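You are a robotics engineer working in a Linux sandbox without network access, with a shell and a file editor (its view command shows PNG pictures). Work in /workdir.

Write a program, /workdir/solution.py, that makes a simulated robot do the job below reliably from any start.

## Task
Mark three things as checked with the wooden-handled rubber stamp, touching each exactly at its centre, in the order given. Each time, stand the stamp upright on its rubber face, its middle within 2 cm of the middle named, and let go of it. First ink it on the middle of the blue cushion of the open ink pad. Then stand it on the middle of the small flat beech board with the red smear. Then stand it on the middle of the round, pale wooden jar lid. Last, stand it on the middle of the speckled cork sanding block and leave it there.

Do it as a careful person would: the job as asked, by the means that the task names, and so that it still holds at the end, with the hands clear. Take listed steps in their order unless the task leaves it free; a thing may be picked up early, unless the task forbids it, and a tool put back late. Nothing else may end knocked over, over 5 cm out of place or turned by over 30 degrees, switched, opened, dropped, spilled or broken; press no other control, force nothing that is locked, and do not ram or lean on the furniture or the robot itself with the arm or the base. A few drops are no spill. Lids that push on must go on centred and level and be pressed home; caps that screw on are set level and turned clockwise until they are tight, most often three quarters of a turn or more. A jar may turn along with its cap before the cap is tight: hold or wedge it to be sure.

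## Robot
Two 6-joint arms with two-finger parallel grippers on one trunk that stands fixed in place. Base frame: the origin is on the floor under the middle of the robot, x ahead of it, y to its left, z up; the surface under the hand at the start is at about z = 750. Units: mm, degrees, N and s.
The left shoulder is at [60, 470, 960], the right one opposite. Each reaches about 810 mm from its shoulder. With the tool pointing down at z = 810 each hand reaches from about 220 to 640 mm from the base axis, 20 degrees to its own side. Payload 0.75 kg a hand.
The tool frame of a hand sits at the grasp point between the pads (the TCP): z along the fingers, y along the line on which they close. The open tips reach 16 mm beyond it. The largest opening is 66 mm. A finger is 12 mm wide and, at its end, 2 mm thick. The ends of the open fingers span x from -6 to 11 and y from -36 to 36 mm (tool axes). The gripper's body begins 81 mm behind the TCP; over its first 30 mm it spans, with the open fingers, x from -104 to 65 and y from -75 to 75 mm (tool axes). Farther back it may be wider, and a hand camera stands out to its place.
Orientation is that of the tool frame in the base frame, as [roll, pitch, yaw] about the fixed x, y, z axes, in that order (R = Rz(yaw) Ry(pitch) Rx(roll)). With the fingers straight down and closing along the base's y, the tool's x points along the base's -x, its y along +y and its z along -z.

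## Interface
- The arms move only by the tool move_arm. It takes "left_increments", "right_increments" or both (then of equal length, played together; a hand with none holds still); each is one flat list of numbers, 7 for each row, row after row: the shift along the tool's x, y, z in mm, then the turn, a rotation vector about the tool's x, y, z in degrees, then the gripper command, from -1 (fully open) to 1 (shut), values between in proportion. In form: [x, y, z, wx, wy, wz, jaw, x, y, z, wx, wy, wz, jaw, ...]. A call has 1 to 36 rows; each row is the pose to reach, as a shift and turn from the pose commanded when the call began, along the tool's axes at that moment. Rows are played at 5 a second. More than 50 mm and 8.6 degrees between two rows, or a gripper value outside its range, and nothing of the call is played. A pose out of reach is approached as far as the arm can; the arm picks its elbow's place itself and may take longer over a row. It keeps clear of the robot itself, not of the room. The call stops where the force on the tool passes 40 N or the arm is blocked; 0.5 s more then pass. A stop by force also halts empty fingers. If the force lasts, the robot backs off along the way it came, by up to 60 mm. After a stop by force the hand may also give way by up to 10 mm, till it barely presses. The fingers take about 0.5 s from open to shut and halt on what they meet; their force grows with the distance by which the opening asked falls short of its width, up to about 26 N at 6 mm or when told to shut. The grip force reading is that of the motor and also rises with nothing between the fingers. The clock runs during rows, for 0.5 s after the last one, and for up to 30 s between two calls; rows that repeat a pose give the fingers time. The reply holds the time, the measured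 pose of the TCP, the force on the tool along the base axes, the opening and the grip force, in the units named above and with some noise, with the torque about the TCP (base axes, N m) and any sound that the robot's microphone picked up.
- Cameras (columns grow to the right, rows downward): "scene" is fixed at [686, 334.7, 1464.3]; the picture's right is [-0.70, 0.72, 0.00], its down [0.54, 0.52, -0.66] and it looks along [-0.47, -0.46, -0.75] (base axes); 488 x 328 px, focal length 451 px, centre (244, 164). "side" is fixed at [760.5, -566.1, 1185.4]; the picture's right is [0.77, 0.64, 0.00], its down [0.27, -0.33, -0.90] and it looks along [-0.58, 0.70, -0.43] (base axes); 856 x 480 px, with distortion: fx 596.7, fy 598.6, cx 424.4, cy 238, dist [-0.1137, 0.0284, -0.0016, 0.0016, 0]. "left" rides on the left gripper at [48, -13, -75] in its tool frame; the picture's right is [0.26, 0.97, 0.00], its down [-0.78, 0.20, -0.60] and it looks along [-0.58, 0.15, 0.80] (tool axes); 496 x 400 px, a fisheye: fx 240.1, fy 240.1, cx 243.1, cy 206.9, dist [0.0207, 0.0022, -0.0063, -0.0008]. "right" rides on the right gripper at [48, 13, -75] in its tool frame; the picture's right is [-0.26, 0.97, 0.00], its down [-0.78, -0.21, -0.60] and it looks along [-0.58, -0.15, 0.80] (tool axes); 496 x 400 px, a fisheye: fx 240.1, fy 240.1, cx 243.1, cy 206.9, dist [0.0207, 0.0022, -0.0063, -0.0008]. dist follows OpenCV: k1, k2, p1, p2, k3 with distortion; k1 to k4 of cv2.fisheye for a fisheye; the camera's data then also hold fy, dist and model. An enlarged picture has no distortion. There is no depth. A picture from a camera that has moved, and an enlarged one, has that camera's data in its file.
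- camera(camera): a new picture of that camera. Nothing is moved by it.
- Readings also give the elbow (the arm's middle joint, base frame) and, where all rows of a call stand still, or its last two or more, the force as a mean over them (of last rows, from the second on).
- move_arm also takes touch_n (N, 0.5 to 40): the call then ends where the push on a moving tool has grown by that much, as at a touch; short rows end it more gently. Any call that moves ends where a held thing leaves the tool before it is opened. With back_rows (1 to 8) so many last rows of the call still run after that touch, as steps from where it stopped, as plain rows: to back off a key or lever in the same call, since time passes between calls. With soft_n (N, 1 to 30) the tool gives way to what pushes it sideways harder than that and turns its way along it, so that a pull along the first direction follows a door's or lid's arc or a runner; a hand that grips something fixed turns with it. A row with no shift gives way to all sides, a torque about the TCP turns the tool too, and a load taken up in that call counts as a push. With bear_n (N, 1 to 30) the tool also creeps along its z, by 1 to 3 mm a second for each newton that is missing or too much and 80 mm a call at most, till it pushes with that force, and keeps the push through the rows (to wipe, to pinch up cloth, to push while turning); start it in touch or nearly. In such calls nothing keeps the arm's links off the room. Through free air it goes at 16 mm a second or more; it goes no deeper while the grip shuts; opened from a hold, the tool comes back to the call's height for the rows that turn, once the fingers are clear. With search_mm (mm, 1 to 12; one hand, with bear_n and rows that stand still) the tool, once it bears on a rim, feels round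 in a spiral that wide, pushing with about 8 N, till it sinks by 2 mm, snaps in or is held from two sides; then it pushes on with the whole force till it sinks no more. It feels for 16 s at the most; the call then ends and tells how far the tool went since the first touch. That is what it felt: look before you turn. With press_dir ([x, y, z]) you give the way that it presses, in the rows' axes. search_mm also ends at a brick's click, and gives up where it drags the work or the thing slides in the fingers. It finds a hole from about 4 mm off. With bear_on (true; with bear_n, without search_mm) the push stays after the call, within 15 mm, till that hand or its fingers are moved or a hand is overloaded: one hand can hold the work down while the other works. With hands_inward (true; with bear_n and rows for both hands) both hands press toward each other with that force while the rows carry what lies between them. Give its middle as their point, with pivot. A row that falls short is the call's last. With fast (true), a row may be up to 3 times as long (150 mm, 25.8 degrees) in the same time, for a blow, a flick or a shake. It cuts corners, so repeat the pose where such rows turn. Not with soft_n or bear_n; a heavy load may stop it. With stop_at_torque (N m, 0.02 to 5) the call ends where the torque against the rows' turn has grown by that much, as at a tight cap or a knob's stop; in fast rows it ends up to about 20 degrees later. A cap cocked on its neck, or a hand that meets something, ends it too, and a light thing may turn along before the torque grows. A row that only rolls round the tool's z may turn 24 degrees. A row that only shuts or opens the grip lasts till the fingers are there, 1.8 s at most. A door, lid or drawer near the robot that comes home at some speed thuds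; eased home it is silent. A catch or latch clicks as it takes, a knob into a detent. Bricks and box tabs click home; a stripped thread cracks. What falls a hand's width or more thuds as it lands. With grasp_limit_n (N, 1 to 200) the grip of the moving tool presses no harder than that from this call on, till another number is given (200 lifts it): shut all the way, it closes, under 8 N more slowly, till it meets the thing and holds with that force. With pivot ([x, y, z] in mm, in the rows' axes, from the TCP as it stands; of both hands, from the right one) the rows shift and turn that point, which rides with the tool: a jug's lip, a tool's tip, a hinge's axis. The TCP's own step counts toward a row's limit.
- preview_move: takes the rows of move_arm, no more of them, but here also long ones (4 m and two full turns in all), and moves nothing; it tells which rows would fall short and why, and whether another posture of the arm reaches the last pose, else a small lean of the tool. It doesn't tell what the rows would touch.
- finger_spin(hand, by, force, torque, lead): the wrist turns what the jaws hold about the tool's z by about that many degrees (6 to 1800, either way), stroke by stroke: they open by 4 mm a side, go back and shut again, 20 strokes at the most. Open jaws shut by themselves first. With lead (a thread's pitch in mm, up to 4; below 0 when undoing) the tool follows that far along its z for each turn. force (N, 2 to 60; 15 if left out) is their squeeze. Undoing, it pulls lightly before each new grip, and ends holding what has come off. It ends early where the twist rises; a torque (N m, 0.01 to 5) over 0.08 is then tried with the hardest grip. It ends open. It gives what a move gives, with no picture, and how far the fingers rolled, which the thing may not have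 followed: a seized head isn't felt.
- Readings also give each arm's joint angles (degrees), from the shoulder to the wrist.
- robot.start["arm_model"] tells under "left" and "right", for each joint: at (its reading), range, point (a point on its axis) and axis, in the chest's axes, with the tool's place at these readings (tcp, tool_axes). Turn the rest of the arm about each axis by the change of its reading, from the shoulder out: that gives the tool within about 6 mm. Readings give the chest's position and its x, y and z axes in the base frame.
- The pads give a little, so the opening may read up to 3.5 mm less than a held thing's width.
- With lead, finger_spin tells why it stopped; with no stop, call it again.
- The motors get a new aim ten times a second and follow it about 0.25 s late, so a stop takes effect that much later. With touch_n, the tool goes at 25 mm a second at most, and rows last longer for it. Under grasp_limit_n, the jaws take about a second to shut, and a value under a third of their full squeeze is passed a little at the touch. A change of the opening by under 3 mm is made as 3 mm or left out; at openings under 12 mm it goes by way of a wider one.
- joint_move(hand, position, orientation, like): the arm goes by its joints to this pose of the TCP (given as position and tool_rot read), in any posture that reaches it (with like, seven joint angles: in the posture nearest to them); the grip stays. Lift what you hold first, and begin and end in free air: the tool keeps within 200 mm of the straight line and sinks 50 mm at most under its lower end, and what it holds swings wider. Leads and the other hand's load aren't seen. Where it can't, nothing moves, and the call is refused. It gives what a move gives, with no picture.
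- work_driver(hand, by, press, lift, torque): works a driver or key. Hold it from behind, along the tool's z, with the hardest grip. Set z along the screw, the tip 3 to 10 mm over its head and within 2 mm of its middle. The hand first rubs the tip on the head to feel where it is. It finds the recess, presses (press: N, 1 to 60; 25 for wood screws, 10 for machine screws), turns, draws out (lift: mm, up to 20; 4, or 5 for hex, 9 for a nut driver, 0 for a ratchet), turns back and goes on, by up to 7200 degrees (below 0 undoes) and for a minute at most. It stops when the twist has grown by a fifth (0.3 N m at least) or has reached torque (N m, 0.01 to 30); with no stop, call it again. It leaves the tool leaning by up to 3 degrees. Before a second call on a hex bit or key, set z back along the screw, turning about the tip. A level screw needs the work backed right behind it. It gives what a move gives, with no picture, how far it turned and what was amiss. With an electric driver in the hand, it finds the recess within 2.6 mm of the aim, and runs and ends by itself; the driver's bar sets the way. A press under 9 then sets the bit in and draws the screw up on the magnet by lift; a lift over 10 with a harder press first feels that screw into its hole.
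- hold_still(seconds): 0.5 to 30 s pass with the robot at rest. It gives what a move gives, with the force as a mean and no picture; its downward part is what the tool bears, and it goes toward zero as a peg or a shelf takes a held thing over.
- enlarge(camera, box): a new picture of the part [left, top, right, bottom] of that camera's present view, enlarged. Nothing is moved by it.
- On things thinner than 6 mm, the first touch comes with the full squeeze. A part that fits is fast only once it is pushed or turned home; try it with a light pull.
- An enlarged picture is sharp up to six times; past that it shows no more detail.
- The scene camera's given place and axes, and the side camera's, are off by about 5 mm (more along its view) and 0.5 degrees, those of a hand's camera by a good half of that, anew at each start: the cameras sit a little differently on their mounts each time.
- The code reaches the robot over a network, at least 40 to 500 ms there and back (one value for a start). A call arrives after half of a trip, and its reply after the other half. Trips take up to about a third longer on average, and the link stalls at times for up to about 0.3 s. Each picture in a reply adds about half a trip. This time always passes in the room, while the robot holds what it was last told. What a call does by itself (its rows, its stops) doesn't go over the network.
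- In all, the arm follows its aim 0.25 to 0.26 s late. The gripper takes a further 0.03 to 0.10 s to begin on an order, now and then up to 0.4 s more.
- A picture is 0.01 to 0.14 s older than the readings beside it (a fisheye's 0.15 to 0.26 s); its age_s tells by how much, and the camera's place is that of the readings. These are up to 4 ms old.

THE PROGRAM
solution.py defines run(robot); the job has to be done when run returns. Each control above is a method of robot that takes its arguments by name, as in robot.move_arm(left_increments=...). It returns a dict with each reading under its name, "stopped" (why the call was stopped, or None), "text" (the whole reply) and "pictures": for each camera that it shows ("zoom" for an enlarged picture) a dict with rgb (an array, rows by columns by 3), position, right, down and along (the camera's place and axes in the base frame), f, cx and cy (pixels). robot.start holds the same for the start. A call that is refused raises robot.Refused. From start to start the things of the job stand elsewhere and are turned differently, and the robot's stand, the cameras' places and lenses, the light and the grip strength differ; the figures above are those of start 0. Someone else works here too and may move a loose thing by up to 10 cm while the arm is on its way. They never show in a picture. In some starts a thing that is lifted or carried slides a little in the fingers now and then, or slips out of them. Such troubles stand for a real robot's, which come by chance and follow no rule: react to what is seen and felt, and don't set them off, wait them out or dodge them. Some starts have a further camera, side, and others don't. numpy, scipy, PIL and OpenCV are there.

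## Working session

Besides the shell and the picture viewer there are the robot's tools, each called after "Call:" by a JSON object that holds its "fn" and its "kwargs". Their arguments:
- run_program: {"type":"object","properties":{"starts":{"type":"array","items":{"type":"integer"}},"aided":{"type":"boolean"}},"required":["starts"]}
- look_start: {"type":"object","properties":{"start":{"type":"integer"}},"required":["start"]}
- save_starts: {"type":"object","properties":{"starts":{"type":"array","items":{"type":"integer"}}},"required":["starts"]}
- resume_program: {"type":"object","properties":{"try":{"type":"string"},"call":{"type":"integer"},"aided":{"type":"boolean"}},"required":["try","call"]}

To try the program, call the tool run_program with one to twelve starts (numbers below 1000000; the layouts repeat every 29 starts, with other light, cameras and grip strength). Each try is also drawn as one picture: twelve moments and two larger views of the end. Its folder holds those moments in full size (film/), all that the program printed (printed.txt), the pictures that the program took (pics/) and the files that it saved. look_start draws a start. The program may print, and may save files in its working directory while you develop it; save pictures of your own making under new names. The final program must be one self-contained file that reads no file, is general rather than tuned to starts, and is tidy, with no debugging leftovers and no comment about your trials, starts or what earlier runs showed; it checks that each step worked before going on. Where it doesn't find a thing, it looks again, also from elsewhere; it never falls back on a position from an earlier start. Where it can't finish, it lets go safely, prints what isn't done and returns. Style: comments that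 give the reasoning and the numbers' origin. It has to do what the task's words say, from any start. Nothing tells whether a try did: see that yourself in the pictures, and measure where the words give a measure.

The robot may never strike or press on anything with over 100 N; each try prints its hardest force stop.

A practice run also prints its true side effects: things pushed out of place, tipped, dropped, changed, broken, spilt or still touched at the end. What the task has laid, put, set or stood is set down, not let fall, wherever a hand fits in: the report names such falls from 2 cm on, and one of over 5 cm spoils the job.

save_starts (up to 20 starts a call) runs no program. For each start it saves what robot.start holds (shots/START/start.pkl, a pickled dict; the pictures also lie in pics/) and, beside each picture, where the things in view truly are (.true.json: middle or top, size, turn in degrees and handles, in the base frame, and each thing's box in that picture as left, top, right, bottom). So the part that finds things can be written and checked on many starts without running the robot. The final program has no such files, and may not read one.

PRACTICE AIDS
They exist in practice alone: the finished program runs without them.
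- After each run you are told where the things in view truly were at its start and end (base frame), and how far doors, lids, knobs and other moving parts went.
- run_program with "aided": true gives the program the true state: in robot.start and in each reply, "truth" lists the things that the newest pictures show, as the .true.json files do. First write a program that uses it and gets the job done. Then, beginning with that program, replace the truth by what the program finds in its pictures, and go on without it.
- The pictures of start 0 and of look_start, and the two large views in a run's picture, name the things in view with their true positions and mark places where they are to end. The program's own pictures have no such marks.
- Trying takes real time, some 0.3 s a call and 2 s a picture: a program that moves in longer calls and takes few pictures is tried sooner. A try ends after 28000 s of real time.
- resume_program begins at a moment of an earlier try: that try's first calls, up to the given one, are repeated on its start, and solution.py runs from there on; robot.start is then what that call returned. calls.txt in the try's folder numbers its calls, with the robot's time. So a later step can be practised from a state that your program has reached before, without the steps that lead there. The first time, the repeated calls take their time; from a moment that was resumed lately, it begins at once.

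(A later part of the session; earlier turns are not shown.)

Call:
{"fn": "run_program", "kwargs": {"starts": [594442,433667,389153,27669,161563,125053,881432,319993,332435]}}

```text
start 594442: the program ran to its end; ended at 145 s after 124 calls; force stops 0; side effects: none; picture: runs/035_start594442/film.png
truly, at the start (base frame, mm): rubber stamp middle [396.0, -32.0, 789.0], turned -90.0 degrees; ink pad top [390.0, 80.0, 764.0], turned 82.0 degrees; beech base board middle [511.0, 16.0, 756.0], turned -138.0 degrees; lid middle [480.0, -110.0, 763.0], turned -90.0 degrees; sanding block middle [315.0, -116.0, 765.0], turned -66.0 degrees; ink pad middle [354.0, 85.0, 758.0], turned 82.0 degrees; sponge middle [370.0, -350.0, 766.0]; large brass pulley middle [510.0, 190.0, 756.0], turned -82.0 degrees; kitchen scale tare button middle [624.0, -125.0, 769.0], slid to -0.0 (shut 0.0, open 2.0); large brass pulley middle [555.0, 130.0, 756.0], turned -104.0 degrees; windmill sails middle [679.0, 180.0, 959.0], turned to -0.0 degrees (shut 0.0, open 360.0); spray bottle trigger middle [740.0, -233.0, 975.0], turned to -0.0 degrees (shut 0.0, open 20.0)
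truly, at the end (base frame, mm): rubber stamp middle [316.0, -115.0, 819.0], turned -71.0 degrees; ink pad top [390.0, 80.0, 764.0], turned 82.0 degrees; beech base board middle [511.0, 16.0, 756.0], turned -138.0 degrees; lid middle [480.0, -110.0, 763.0], turned -90.0 degrees; sanding block middle [315.0, -116.0, 765.0], turned -66.0 degrees; sponge middle [370.0, -350.0, 766.0]; wooden sorting tray middle [400.0, 430.0, 763.0], turned -90.0 degrees; cleaning cloth middle [403.0, -504.0, 751.0], its own corners [[304.0, -411.0, 751.0], [308.0, -598.0, 751.0], [496.0, -595.0, 751.0], [492.0, -408.0, 751.0]], 100% lying open; green five-hole strip middle [424.0, 519.0, 754.0], turned -82.0 degrees; red five-hole strip middle [452.0, 520.0, 754.0], turned -96.0 degrees; pick-up magnet middle [550.0, 490.0, 764.0], turned -90.0 degrees; oil dish middle [590.0, -400.0, 773.0], turned -90.0 degrees; large brass pulley middle [510.0, 190.0, 756.0], turned -82.0 degrees; green triangular bracket middle [455.0, 618.0, 756.0], turned -55.0 degrees; ink pad middle [354.0, 85.0, 758.0], turned 82.0 degrees; windmill sails middle [679.0, 180.0, 959.0], turned to -0.0 degrees (shut 0.0, open 360.0)
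truly, parts that move: kitchen scale tare button slides from 0 (shut) to 2 (open) mm: -0 at the start, -0 to -0 on the way, -0 at the end; windmill sails turns from 0 (shut) to 360 (open) degrees: -0 at the start, -0 to -0 on the way, -0 at the end; spray bottle trigger turns from 0 (shut) to 20 (open) degrees: -0 at the start, -0 to -0 on the way, -0 at the end; winding key turns from 0 (shut) to 360 (open) degrees: 0 at the start, 0 to 0 on the way, 0 at the end; brake lever turns from 0 (shut) to 30 (open) degrees: -0 at the start, -0 to -0 on the way, -0 at the end
The stamp stands on the blue cushion, 3 mm from its middle.
The stamp stands on the beech board, 8 mm from its middle.
The stamp stands on the jar lid, 2 mm from its middle.
The stamp stands on the cork block, 0 mm from its middle.

start 433667: the program ran to its end; ended at 144 s after 118 calls; force stops 0; side effects: none; picture: runs/035_start433667/film.png
truly, at the start (base frame, mm): rubber stamp middle [347.0, 12.0, 789.0], turned -90.0 degrees; ink pad top [377.0, 172.0, 764.0], turned -92.0 degrees; beech base board middle [485.0, 35.0, 756.0], turned 22.0 degrees; lid middle [530.0, -110.0, 763.0], turned -90.0 degrees; sanding block middle [381.0, -99.0, 765.0], turned -145.0 degrees; ink pad middle [413.0, 171.0, 758.0], turned -92.0 degrees; large brass pulley middle [560.0, 190.0, 756.0], turned -82.0 degrees; wooden sorting tray middle [450.0, 430.0, 763.0], turned -90.0 degrees; large brass pulley middle [605.0, 130.0, 756.0], turned -104.0 degrees; windmill sails middle [729.0, 180.0, 959.0], turned to -0.0 degrees (shut 0.0, open 360.0); long steel bolt middle [388.0, 455.0, 757.0], turned -70.0 degrees; sponge middle [420.0, -350.0, 766.0]; green five-hole strip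 middle [655.0, 80.0, 750.0], turned -102.0 degrees; green five-hole strip middle [474.0, 519.0, 754.0], turned -82.0 degrees; red five-hole strip middle [502.0, 520.0, 754.0], turned -96.0 degrees; pick-up magnet middle [600.0, 490.0, 764.0], turned -90.0 degrees
truly, at the end (base frame, mm): rubber stamp middle [381.0, -98.0, 819.0], turned -143.0 degrees; ink pad top [377.0, 172.0, 764.0], turned -92.0 degrees; beech base board middle [485.0, 35.0, 756.0], turned 22.0 degrees; lid middle [530.0, -110.0, 763.0], turned -90.0 degrees; sanding block middle [381.0, -99.0, 765.0], turned -145.0 degrees; sponge middle [420.0, -350.0, 766.0]; wooden sorting tray middle [450.0, 430.0, 763.0], turned -90.0 degrees; cleaning cloth middle [453.0, -504.0, 751.0], its own corners [[354.0, -411.0, 751.0], [358.0, -598.0, 751.0], [546.0, -595.0, 751.0], [542.0, -408.0, 751.0]], 100% lying open; ink pad middle [413.0, 171.0, 758.0], turned -92.0 degrees; long steel bolt middle [532.0, 260.0, 753.0], turned 50.0 degrees; pick-up magnet middle [600.0, 490.0, 764.0], turned -90.0 degrees; oil dish middle [640.0, -400.0, 773.0], turned -90.0 degrees; large brass pulley middle [560.0, 190.0, 756.0], turned -82.0 degrees; windmill sails middle [729.0, 180.0, 959.0], turned to -0.0 degrees (shut 0.0, open 360.0); large brass pulley middle [605.0, 130.0, 756.0], turned -104.0 degrees; red seven-hole strip middle [635.0, 605.0, 750.0], turned -32.0 degrees
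truly, parts that move: windmill sails turns from 0 (shut) to 360 (open) degrees: -0 at the start, -0 to -0 on the way, -0 at the end; winding key turns from 0 (shut) to 360 (open) degrees: 0 at the start, 0 to 0 on the way, 0 at the end; kitchen scale tare button slides from 0 (shut) to 2 (open) mm: -0 at the start, -0 to -0 on the way, -0 at the end; brake lever turns from 0 (shut) to 30 (open) degrees: -0 at the start, -0 to -0 on the way, -0 at the end; spray bottle trigger turns from 0 (shut) to 20 (open) degrees: -0 at the start, -0 to -0 on the way, -0 at the end
The stamp stands on the blue cushion, 6 mm from its middle.
The stamp stands on the beech board, 2 mm from its middle.
The stamp stands on the jar lid, 2 mm from its middle.
The stamp stands on the cork block, 2 mm from its middle.

start 389153: the program ran to its end; ended at 156 s after 121 calls; force stops 0; side effects: none; picture: runs/035_start389153/film.png
truly, at the start (base frame, mm): rubber stamp middle [417.0, 9.0, 789.0], turned -90.0 degrees; ink pad top [353.0, 203.0, 764.0], turned -94.0 degrees; beech base board middle [526.0, 5.0, 756.0], turned -168.0 degrees; lid middle [530.0, -110.0, 763.0], turned -90.0 degrees; sanding block middle [372.0, -136.0, 765.0], turned 3.0 degrees; ink pad middle [389.0, 201.0, 758.0], turned -94.0 degrees; sponge middle [420.0, -350.0, 766.0]; large brass pulley middle [560.0, 190.0, 756.0], turned -82.0 degrees; long steel bolt middle [532.0, 260.0, 753.0], turned 50.0 degrees; kitchen scale tare button middle [674.0, -125.0, 769.0], slid to -0.0 (shut 0.0, open 2.0)
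truly, at the end (base frame, mm): rubber stamp middle [371.0, -137.0, 819.0], turned -165.0 degrees; ink pad top [353.0, 203.0, 764.0], turned -94.0 degrees; beech base board middle [526.0, 5.0, 756.0], turned -168.0 degrees; lid middle [530.0, -110.0, 763.0], turned -90.0 degrees; sanding block middle [372.0, -136.0, 765.0], turned 3.0 degrees; sponge middle [420.0, -350.0, 766.0]; wooden sorting tray middle [450.0, 430.0, 763.0], turned -90.0 degrees; cleaning cloth middle [453.0, -504.0, 751.0], its own corners [[354.0, -411.0, 751.0], [358.0, -598.0, 751.0], [546.0, -595.0, 751.0], [542.0, -408.0, 751.0]], 100% lying open; ink pad middle [389.0, 201.0, 758.0], turned -94.0 degrees; green five-hole strip middle [474.0, 519.0, 754.0], turned -82.0 degrees; red five-hole strip middle [502.0, 520.0, 754.0], turned -96.0 degrees; long steel bolt middle [532.0, 260.0, 753.0], turned 50.0 degrees; pick-up magnet middle [600.0, 490.0, 764.0], turned -90.0 degrees; oil dish middle [640.0, -400.0, 773.0], turned -90.0 degrees; large brass pulley middle [560.0, 190.0, 756.0], turned -82.0 degrees; green triangular bracket middle [505.0, 618.0, 756.0], turned -55.0 degrees
truly, parts that move: kitchen scale tare button slides from 0 (shut) to 2 (open) mm: -0 at the start, -0 to -0 on the way, -0 at the end; windmill sails turns from 0 (shut) to 360 (open) degrees: -0 at the start, -0 to -0 on the way, -0 at the end; winding key turns from 0 (shut) to 360 (open) degrees: 0 at the start, 0 to 0 on the way, 0 at the end; spray bottle trigger turns from 0 (shut) to 20 (open) degrees: -0 at the start, -0 to -0 on the way, -0 at the end
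The stamp stands on the blue cushion, 6 mm from its middle.
The stamp stands on the beech board, 1 mm from its middle.
The stamp stands on the jar lid, 1 mm from its middle.
The stamp stands on the cork block, 6 mm from its middle.

start 27669: the program ran to its end; ended at 138 s after 115 calls; force stops 0; side effects: none; picture: runs/035_start27669/film.png
truly, at the start (base frame, mm): rubber stamp middle [321.0, 40.0, 789.0], turned -90.0 degrees; ink pad top [326.0, 233.0, 764.0], turned -177.0 degrees; beech base board middle [480.0, 0.0, 756.0], turned -9.0 degrees; lid middle [480.0, -110.0, 763.0], turned -90.0 degrees; sanding block middle [339.0, -56.0, 765.0], turned -169.0 degrees; ink pad middle [328.0, 197.0, 758.0], turned -177.0 degrees; long steel bolt middle [482.0, 260.0, 753.0], turned 50.0 degrees; large brass pulley middle [510.0, 190.0, 756.0], turned -82.0 degrees; sponge middle [370.0, -350.0, 766.0]; kitchen scale tare button middle [624.0, -125.0, 769.0], slid to -0.0 (shut 0.0, open 2.0); large brass pulley middle [555.0, 130.0, 756.0], turned -104.0 degrees; windmill sails middle [679.0, 180.0, 959.0], turned to -0.0 degrees (shut 0.0, open 360.0); green five-hole strip middle [605.0, 80.0, 750.0], turned -102.0 degrees; wooden sorting tray middle [400.0, 430.0, 763.0], turned -90.0 degrees; spray bottle trigger middle [740.0, -233.0, 975.0], turned to -0.0 degrees (shut 0.0, open 20.0); kitchen scale middle [710.0, -70.0, 759.0], turned -90.0 degrees
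truly, at the end (base frame, mm): rubber stamp middle [339.0, -58.0, 819.0], turned -3.0 degrees; ink pad top [326.0, 233.0, 764.0], turned -177.0 degrees; beech base board middle [480.0, 0.0, 756.0], turned -9.0 degrees; lid middle [480.0, -110.0, 763.0], turned -90.0 degrees; sanding block middle [339.0, -56.0, 765.0], turned -169.0 degrees; sponge middle [370.0, -350.0, 766.0]; wooden sorting tray middle [400.0, 430.0, 763.0], turned -90.0 degrees; cleaning cloth middle [403.0, -504.0, 751.0], its own corners [[304.0, -411.0, 751.0], [308.0, -598.0, 751.0], [496.0, -595.0, 751.0], [492.0, -408.0, 751.0]], 100% lying open; ink pad middle [328.0, 197.0, 758.0], turned -177.0 degrees; long steel bolt middle [482.0, 260.0, 753.0], turned 50.0 degrees; oil dish middle [590.0, -400.0, 773.0], turned -90.0 degrees; large brass pulley middle [510.0, 190.0, 756.0], turned -82.0 degrees; windmill sails middle [679.0, 180.0, 959.0], turned to -0.0 degrees (shut 0.0, open 360.0); large brass pulley middle [555.0, 130.0, 756.0], turned -104.0 degrees; spray bottle trigger middle [740.0, -233.0, 975.0], turned to -0.0 degrees (shut 0.0, open 20.0); glass storage jar middle [716.0, -402.0, 807.0], turned -14.0 degrees
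truly, parts that move: kitchen scale tare button slides from 0 (shut) to 2 (open) mm: -0 at the start, -0 to -0 on the way, -0 at the end; windmill sails turns from 0 (shut) to 360 (open) degrees: -0 at the start, -0 to -0 on the way, -0 at the end; spray bottle trigger turns from 0 (shut) to 20 (open) degrees: -0 at the start, -0 to -0 on the way, -0 at the end; winding key turns from 0 (shut) to 360 (open) degrees: 0 at the start, 0 to 0 on the way, 0 at the end; hoist lead screw turns from 0 (shut) to 360 (open) degrees: -0 at the start, -0 to -0 on the way, -0 at the end
The stamp stands on the blue cushion, 4 mm from its middle.
The stamp stands on the beech board, 5 mm from its middle.
The stamp stands on the jar lid, 4 mm from its middle.
The stamp stands on the cork block, 3 mm from its middle.

start 161563: the program ran to its end; ended at 176 s after 117 calls; force stops 0; side effects: none; picture: runs/035_start161563/film.png
truly, at the start (base frame, mm): rubber stamp middle [341.0, 52.0, 789.0], turned -90.0 degrees; ink pad top [363.0, 223.0, 764.0], turned 174.0 degrees; beech base board middle [410.0, 30.0, 756.0], turned -90.0 degrees; lid middle [430.0, -110.0, 763.0], turned -90.0 degrees; sanding block middle [318.0, -140.0, 765.0], turned -99.0 degrees; ink pad middle [359.0, 187.0, 758.0], turned 174.0 degrees; windmill sails middle [629.0, 180.0, 959.0], turned to -0.0 degrees (shut 0.0, open 360.0); large brass pulley middle [460.0, 190.0, 756.0], turned -82.0 degrees; long steel bolt middle [432.0, 260.0, 753.0], turned 50.0 degrees; large brass pulley middle [505.0, 130.0, 756.0], turned -104.0 degrees; sponge middle [320.0, -350.0, 766.0]; green five-hole strip middle [555.0, 80.0, 750.0], turned -102.0 degrees; kitchen scale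 tare button middle [574.0, -125.0, 769.0], slid to -0.0 (shut 0.0, open 2.0); spray bottle trigger middle [690.0, -233.0, 975.0], turned to -0.0 degrees (shut 0.0, open 20.0); wooden sorting tray middle [350.0, 430.0, 763.0], turned -90.0 degrees; winding key middle [670.0, 117.0, 802.0], turned to 0.0 degrees (shut 0.0, open 360.0)
truly, at the end (base frame, mm): rubber stamp middle [326.0, -145.0, 819.0], turned -84.0 degrees; ink pad top [363.0, 223.0, 764.0], turned 174.0 degrees; beech base board middle [410.0, 30.0, 756.0], turned -90.0 degrees; lid middle [430.0, -110.0, 763.0], turned -90.0 degrees; sanding block middle [318.0, -140.0, 765.0], turned -99.0 degrees; sponge middle [320.0, -350.0, 766.0]; wooden sorting tray middle [350.0, 430.0, 763.0], turned -90.0 degrees; cleaning cloth middle [353.0, -504.0, 751.0], its own corners [[254.0, -410.0, 751.0], [258.0, -598.0, 751.0], [446.0, -595.0, 751.0], [442.0, -408.0, 751.0]], 100% lying open; red five-hole strip middle [402.0, 520.0, 754.0], turned -96.0 degrees; long steel bolt middle [432.0, 260.0, 753.0], turned 50.0 degrees; ink pad middle [359.0, 187.0, 758.0], turned 174.0 degrees; pick-up magnet middle [500.0, 490.0, 764.0], turned -90.0 degrees; oil dish middle [540.0, -400.0, 773.0], turned -90.0 degrees; large brass pulley middle [460.0, 190.0, 756.0], turned -82.0 degrees; green triangular bracket middle [405.0, 618.0, 756.0], turned -55.0 degrees; windmill sails middle [629.0, 180.0, 959.0], turned to -0.0 degrees (shut 0.0, open 360.0)
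truly, parts that move: windmill sails turns from 0 (shut) to 360 (open) degrees: -0 at the start, -0 to -0 on the way, -0 at the end; kitchen scale tare button slides from 0 (shut) to 2 (open) mm: -0 at the start, -0 to -0 on the way, -0 at the end; spray bottle trigger turns from 0 (shut) to 20 (open) degrees: -0 at the start, -0 to -0 on the way, -0 at the end; winding key turns from 0 (shut) to 360 (open) degrees: 0 at the start, 0 to 0 on the way, 0 at the end; brake lever turns from 0 (shut) to 30 (open) degrees: -0 at the start, -0 to -0 on the way, -0 at the end
The stamp stands on the blue cushion, 8 mm from its middle.
The stamp stands on the beech board, 3 mm from its middle.
The stamp stands on the jar lid, 2 mm from its middle.
The stamp stands on the cork block, 9 mm from its middle.

start 125053: the program ran to its end; ended at 179 s after 121 calls; force stops 0; side effects: none; picture: runs/035_start125053/film.png
truly, at the start (base frame, mm): rubber stamp middle [406.0, 72.0, 789.0], turned -90.0 degrees; ink pad top [454.0, 195.0, 764.0], turned 104.0 degrees; beech base board middle [494.0, 39.0, 756.0], turned 98.0 degrees; lid middle [530.0, -110.0, 763.0], turned -90.0 degrees; sanding block middle [383.0, -135.0, 765.0], turned -100.0 degrees; ink pad middle [419.0, 187.0, 758.0], turned 104.0 degrees; sponge middle [420.0, -350.0, 766.0]; large brass pulley middle [560.0, 190.0, 756.0], turned -82.0 degrees; windmill sails middle [729.0, 180.0, 959.0], turned to -0.0 degrees (shut 0.0, open 360.0); large brass pulley middle [605.0, 130.0, 756.0], turned -104.0 degrees; wooden sorting tray middle [450.0, 430.0, 763.0], turned -90.0 degrees; kitchen scale tare button middle [674.0, -125.0, 769.0], slid to -0.0 (shut 0.0, open 2.0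)
truly, at the end (base frame, mm): rubber stamp middle [386.0, -133.0, 819.0], turned -96.0 degrees; ink pad top [454.0, 195.0, 764.0], turned 104.0 degrees; beech base board middle [494.0, 39.0, 756.0], turned 98.0 degrees; lid middle [530.0, -110.0, 763.0], turned -90.0 degrees; sanding block middle [383.0, -135.0, 765.0], turned -100.0 degrees; sponge middle [420.0, -350.0, 766.0]; wooden sorting tray middle [450.0, 430.0, 763.0], turned -90.0 degrees; cleaning cloth middle [453.0, -504.0, 751.0], its own corners [[354.0, -411.0, 751.0], [358.0, -598.0, 751.0], [546.0, -595.0, 751.0], [542.0, -408.0, 751.0]], 100% lying open; ink pad middle [419.0, 187.0, 758.0], turned 104.0 degrees; long steel bolt middle [532.0, 260.0, 753.0], turned 50.0 degrees; pick-up magnet middle [600.0, 490.0, 764.0], turned -90.0 degrees; oil dish middle [640.0, -400.0, 773.0], turned -90.0 degrees; large brass pulley middle [560.0, 190.0, 756.0], turned -82.0 degrees; windmill sails middle [729.0, 180.0, 959.0], turned to -0.0 degrees (shut 0.0, open 360.0); large brass pulley middle [605.0, 130.0, 756.0], turned -104.0 degrees; red seven-hole strip middle [635.0, 605.0, 750.0], turned -32.0 degrees
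truly, parts that move: windmill sails turns from 0 (shut) to 360 (open) degrees: -0 at the start, -0 to -0 on the way, -0 at the end; kitchen scale tare button slides from 0 (shut) to 2 (open) mm: -0 at the start, -0 to -0 on the way, -0 at the end; winding key turns from 0 (shut) to 360 (open) degrees: 0 at the start, 0 to 0 on the way, 0 at the end; brake lever turns from 0 (shut) to 30 (open) degrees: -0 at the start, -0 to -0 on the way, -0 at the end; spray bottle trigger turns from 0 (shut) to 20 (open) degrees: -0 at the start, -0 to -0 on the way, -0 at the end
The stamp stands on the blue cushion, 3 mm from its middle.
The stamp stands on the beech board, 2 mm from its middle.
The stamp stands on the jar lid, 2 mm from its middle.
The stamp stands on the cork block, 2 mm from its middle.

start 881432: the program ran to its end; ended at 154 s after 134 calls; force stops 0; side effects: none; picture: runs/035_start881432/film.png
truly, at the start (base frame, mm): rubber stamp middle [414.0, 48.0, 789.0], turned -90.0 degrees; ink pad top [383.0, 229.0, 764.0], turned -171.0 degrees; beech base board middle [593.0, 34.0, 756.0], turned -94.0 degrees; lid middle [530.0, -110.0, 763.0], turned -90.0 degrees; sanding block middle [397.0, -159.0, 765.0], turned 162.0 degrees; sponge middle [420.0, -350.0, 766.0]; ink pad middle [388.0, 193.0, 758.0], turned -171.0 degrees; kitchen scale tare button middle [674.0, -125.0, 769.0], slid to -0.0 (shut 0.0, open 2.0); oil dish middle [640.0, -400.0, 773.0], turned -90.0 degrees; spray bottle trigger middle [790.0, -233.0, 975.0], turned to -0.0 degrees (shut 0.0, open 20.0); cleaning cloth middle [453.0, -504.0, 751.0], its own corners [[354.0, -410.0, 751.0], [358.0, -598.0, 751.0], [546.0, -595.0, 751.0], [542.0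, -407.0, 751.0]], 100% lying open; long steel bolt middle [532.0, 260.0, 753.0], turned 50.0 degrees; spray bottle middle [790.0, -270.0, 885.0], turned -90.0 degrees; large brass pulley middle [560.0, 190.0, 756.0], turned -82.0 degrees; kitchen scale middle [760.0, -70.0, 759.0], turned -90.0 degrees; large brass pulley middle [605.0, 130.0, 756.0], turned -104.0 degrees
truly, at the end (base frame, mm): rubber stamp middle [398.0, -156.0, 819.0], turned -33.0 degrees; ink pad top [383.0, 229.0, 764.0], turned -171.0 degrees; beech base board middle [593.0, 34.0, 756.0], turned -94.0 degrees; lid middle [530.0, -110.0, 763.0], turned -90.0 degrees; sanding block middle [397.0, -159.0, 765.0], turned 162.0 degrees; sponge middle [420.0, -350.0, 766.0]; wooden sorting tray middle [450.0, 430.0, 763.0], turned -90.0 degrees; cleaning cloth middle [453.0, -504.0, 751.0], its own corners [[354.0, -410.0, 751.0], [358.0, -598.0, 751.0], [546.0, -595.0, 751.0], [542.0, -407.0, 751.0]], 100% lying open; ink pad middle [388.0, 193.0, 758.0], turned -171.0 degrees; long steel bolt middle [532.0, 260.0, 753.0], turned 50.0 degrees; pick-up magnet middle [600.0, 490.0, 764.0], turned -90.0 degrees; oil dish middle [640.0, -400.0, 773.0], turned -90.0 degrees; large brass pulley middle [560.0, 190.0, 756.0], turned -82.0 degrees; windmill sails middle [729.0, 180.0, 959.0], turned to -0.0 degrees (shut 0.0, open 360.0); large brass pulley middle [605.0, 130.0, 756.0], turned -104.0 degrees; red seven-hole strip middle [635.0, 605.0, 750.0], turned -32.0 degrees
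truly, parts that move: kitchen scale tare button slides from 0 (shut) to 2 (open) mm: -0 at the start, -0 to -0 on the way, -0 at the end; spray bottle trigger turns from 0 (shut) to 20 (open) degrees: -0 at the start, -0 to -0 on the way, -0 at the end; windmill sails turns from 0 (shut) to 360 (open) degrees: -0 at the start, -0 to -0 on the way, -0 at the end; winding key turns from 0 (shut) to 360 (open) degrees: 0 at the start, 0 to 0 on the way, 0 at the end; brake lever turns from 0 (shut) to 30 (open) degrees: -0 at the start, -0 to -0 on the way, -0 at the end
The stamp stands on the blue cushion, 3 mm from its middle.
The stamp stands on the beech board, 9 mm from its middle.
The stamp stands on the jar lid, 8 mm from its middle.
The stamp stands on the cork block, 4 mm from its middle.

start 319993: the program ran to its end; ended at 133 s after 114 calls; force stops 0; side effects: none; picture: runs/035_start319993/film.png
truly, at the start (base frame, mm): rubber stamp middle [332.0, -15.0, 789.0], turned -90.0 degrees; ink pad top [321.0, 152.0, 764.0], turned 86.0 degrees; beech base board middle [425.0, 25.0, 756.0], turned -103.0 degrees; lid middle [430.0, -110.0, 763.0], turned -90.0 degrees; sanding block middle [280.0, -153.0, 765.0], turned 145.0 degrees; spray bottle trigger middle [690.0, -233.0, 975.0], turned to -0.0 degrees (shut 0.0, open 20.0); sponge middle [320.0, -350.0, 766.0]; ink pad middle [285.0, 155.0, 758.0], turned 86.0 degrees; oil dish middle [540.0, -400.0, 773.0], turned -90.0 degrees; spray bottle middle [690.0, -270.0, 885.0], turned -90.0 degrees; windmill sails middle [629.0, 180.0, 959.0], turned to -0.0 degrees (shut 0.0, open 360.0); kitchen scale tare button middle [574.0, -125.0, 769.0], slid to -0.0 (shut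 0.0, open 2.0); large brass pulley middle [460.0, 190.0, 756.0], turned -82.0 degrees; large brass pulley middle [505.0, 130.0, 756.0], turned -104.0 degrees; long steel bolt middle [432.0, 260.0, 753.0], turned 50.0 degrees; green five-hole strip middle [555.0, 80.0, 750.0], turned -102.0 degrees
truly, at the end (base frame, mm): rubber stamp middle [281.0, -151.0, 819.0], turned -48.0 degrees; ink pad top [321.0, 152.0, 764.0], turned 86.0 degrees; beech base board middle [425.0, 25.0, 756.0], turned -103.0 degrees; lid middle [430.0, -110.0, 763.0], turned -90.0 degrees; sanding block middle [280.0, -153.0, 765.0], turned 145.0 degrees; sponge middle [320.0, -350.0, 766.0]; wooden sorting tray middle [350.0, 430.0, 763.0], turned -90.0 degrees; cleaning cloth middle [353.0, -504.0, 751.0], its own corners [[254.0, -410.0, 751.0], [258.0, -598.0, 751.0], [446.0, -595.0, 751.0], [442.0, -408.0, 751.0]], 100% lying open; green five-hole strip middle [374.0, 519.0, 754.0], turned -82.0 degrees; red five-hole strip middle [402.0, 520.0, 754.0], turned -96.0 degrees; long steel bolt middle [432.0, 260.0, 753.0], turned 50.0 degrees; oil dish middle [540.0, -400.0, 773.0], turned -90.0 degrees; large brass pulley middle [460.0, 190.0, 756.0], turned -82.0 degrees; ink pad middle [285.0, 155.0, 758.0], turned 86.0 degrees; glass storage jar middle [581.0, -536.0, 807.0], turned 50.0 degrees; windmill sails middle [629.0, 180.0, 959.0], turned to -0.0 degrees (shut 0.0, open 360.0)
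truly, parts that move: spray bottle trigger turns from 0 (shut) to 20 (open) degrees: -0 at the start, -0 to -0 on the way, -0 at the end; windmill sails turns from 0 (shut) to 360 (open) degrees: -0 at the start, -0 to -0 on the way, -0 at the end; kitchen scale tare button slides from 0 (shut) to 2 (open) mm: -0 at the start, -0 to -0 on the way, -0 at the end; winding key turns from 0 (shut) to 360 (open) degrees: 0 at the start, 0 to 0 on the way, 0 at the end; brake lever turns from 0 (shut) to 30 (open) degrees: -0 at the start, -0 to -0 on the way, -0 at the end; hoist lead screw turns from 0 (shut) to 360 (open) degrees: -0 at the start, -0 to -0 on the way, -0 at the end
The stamp stands on the blue cushion, 2 mm from its middle.
The stamp stands on the beech board, 2 mm from its middle.
The stamp stands on the jar lid, 3 mm from its middle.
The stamp stands on the cork block, 1 mm from its middle.

start 332435: the program ran to its end; ended at 141 s after 120 calls; force stops 0; side effects: none; picture: runs/035_start332435/film.png
truly, at the start (base frame, mm): rubber stamp middle [359.0, -115.0, 789.0], turned -90.0 degrees; ink pad top [360.0, 111.0, 764.0], turned -43.0 degrees; beech base board middle [474.0, -14.0, 756.0], turned -177.0 degrees; lid middle [480.0, -160.0, 763.0], turned -90.0 degrees; sanding block middle [328.0, -229.0, 765.0], turned -118.0 degrees; sponge middle [370.0, -400.0, 766.0]; oil dish middle [590.0, -450.0, 773.0], turned -90.0 degrees; spray bottle trigger middle [740.0, -283.0, 975.0], turned to -0.0 degrees (shut 0.0, open 20.0); kitchen scale tare button middle [624.0, -175.0, 769.0], slid to -0.0 (shut 0.0, open 2.0); ink pad middle [384.0, 138.0, 758.0], turned -43.0 degrees; spray bottle middle [740.0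, -320.0, 885.0], turned -90.0 degrees; cleaning cloth middle [403.0, -554.0, 751.0], its own corners [[304.0, -461.0, 751.0], [308.0, -648.0, 751.0], [496.0, -645.0, 751.0], [492.0, -458.0, 751.0]], 100% lying open; large brass pulley middle [510.0, 140.0, 756.0], turned -82.0 degrees; long steel bolt middle [482.0, 210.0, 753.0], turned 50.0 degrees; glass storage jar middle [728.0, -500.0, 807.0], turned -32.0 degrees; kitchen scale middle [710.0, -120.0, 759.0], turned -90.0 degrees
truly, at the end (base frame, mm): rubber stamp middle [330.0, -231.0, 819.0], turned 32.0 degrees; ink pad top [359.0, 111.0, 764.0], turned -43.0 degrees; beech base board middle [474.0, -14.0, 756.0], turned -177.0 degrees; lid middle [480.0, -160.0, 763.0], turned -90.0 degrees; sanding block middle [328.0, -229.0, 765.0], turned -118.0 degrees; sponge middle [370.0, -400.0, 766.0]; wooden sorting tray middle [400.0, 380.0, 763.0], turned -90.0 degrees; green five-hole strip middle [424.0, 469.0, 754.0], turned -82.0 degrees; red five-hole strip middle [452.0, 470.0, 754.0], turned -96.0 degrees; cleaning cloth middle [403.0, -554.0, 751.0], its own corners [[304.0, -461.0, 751.0], [308.0, -648.0, 751.0], [496.0, -645.0, 751.0], [492.0, -458.0, 751.0]], 100% lying open; pick-up magnet middle [550.0, 440.0, 764.0], turned -90.0 degrees; long steel bolt middle [482.0, 210.0, 753.0], turned 50.0 degrees; green triangular bracket middle [455.0, 568.0, 756.0], turned -55.0 degrees; oil dish middle [590.0, -450.0, 773.0], turned -90.0 degrees; ink pad middle [384.0, 138.0, 758.0], turned -43.0 degrees; large brass pulley middle [510.0, 140.0, 756.0], turned -82.0 degrees
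truly, parts that move: spray bottle trigger turns from 0 (shut) to 20 (open) degrees: -0 at the start, -0 to -0 on the way, -0 at the end; kitchen scale tare button slides from 0 (shut) to 2 (open) mm: -0 at the start, -0 to -0 on the way, -0 at the end; windmill sails turns from 0 (shut) to 360 (open) degrees: -0 at the start, -0 to -0 on the way, -0 at the end; brake lever turns from 0 (shut) to 30 (open) degrees: -0 at the start, -0 to -0 on the way, -0 at the end; winding key turns from 0 (shut) to 360 (open) degrees: 0 at the start, 0 to 0 on the way, 0 at the end
The stamp stands on the blue cushion, 2 mm from its middle.
The stamp stands on the beech board, 1 mm from its middle.
The stamp stands on the jar lid, 5 mm from its middle.
The stamp stands on the cork block, 3 mm from its middle.
```

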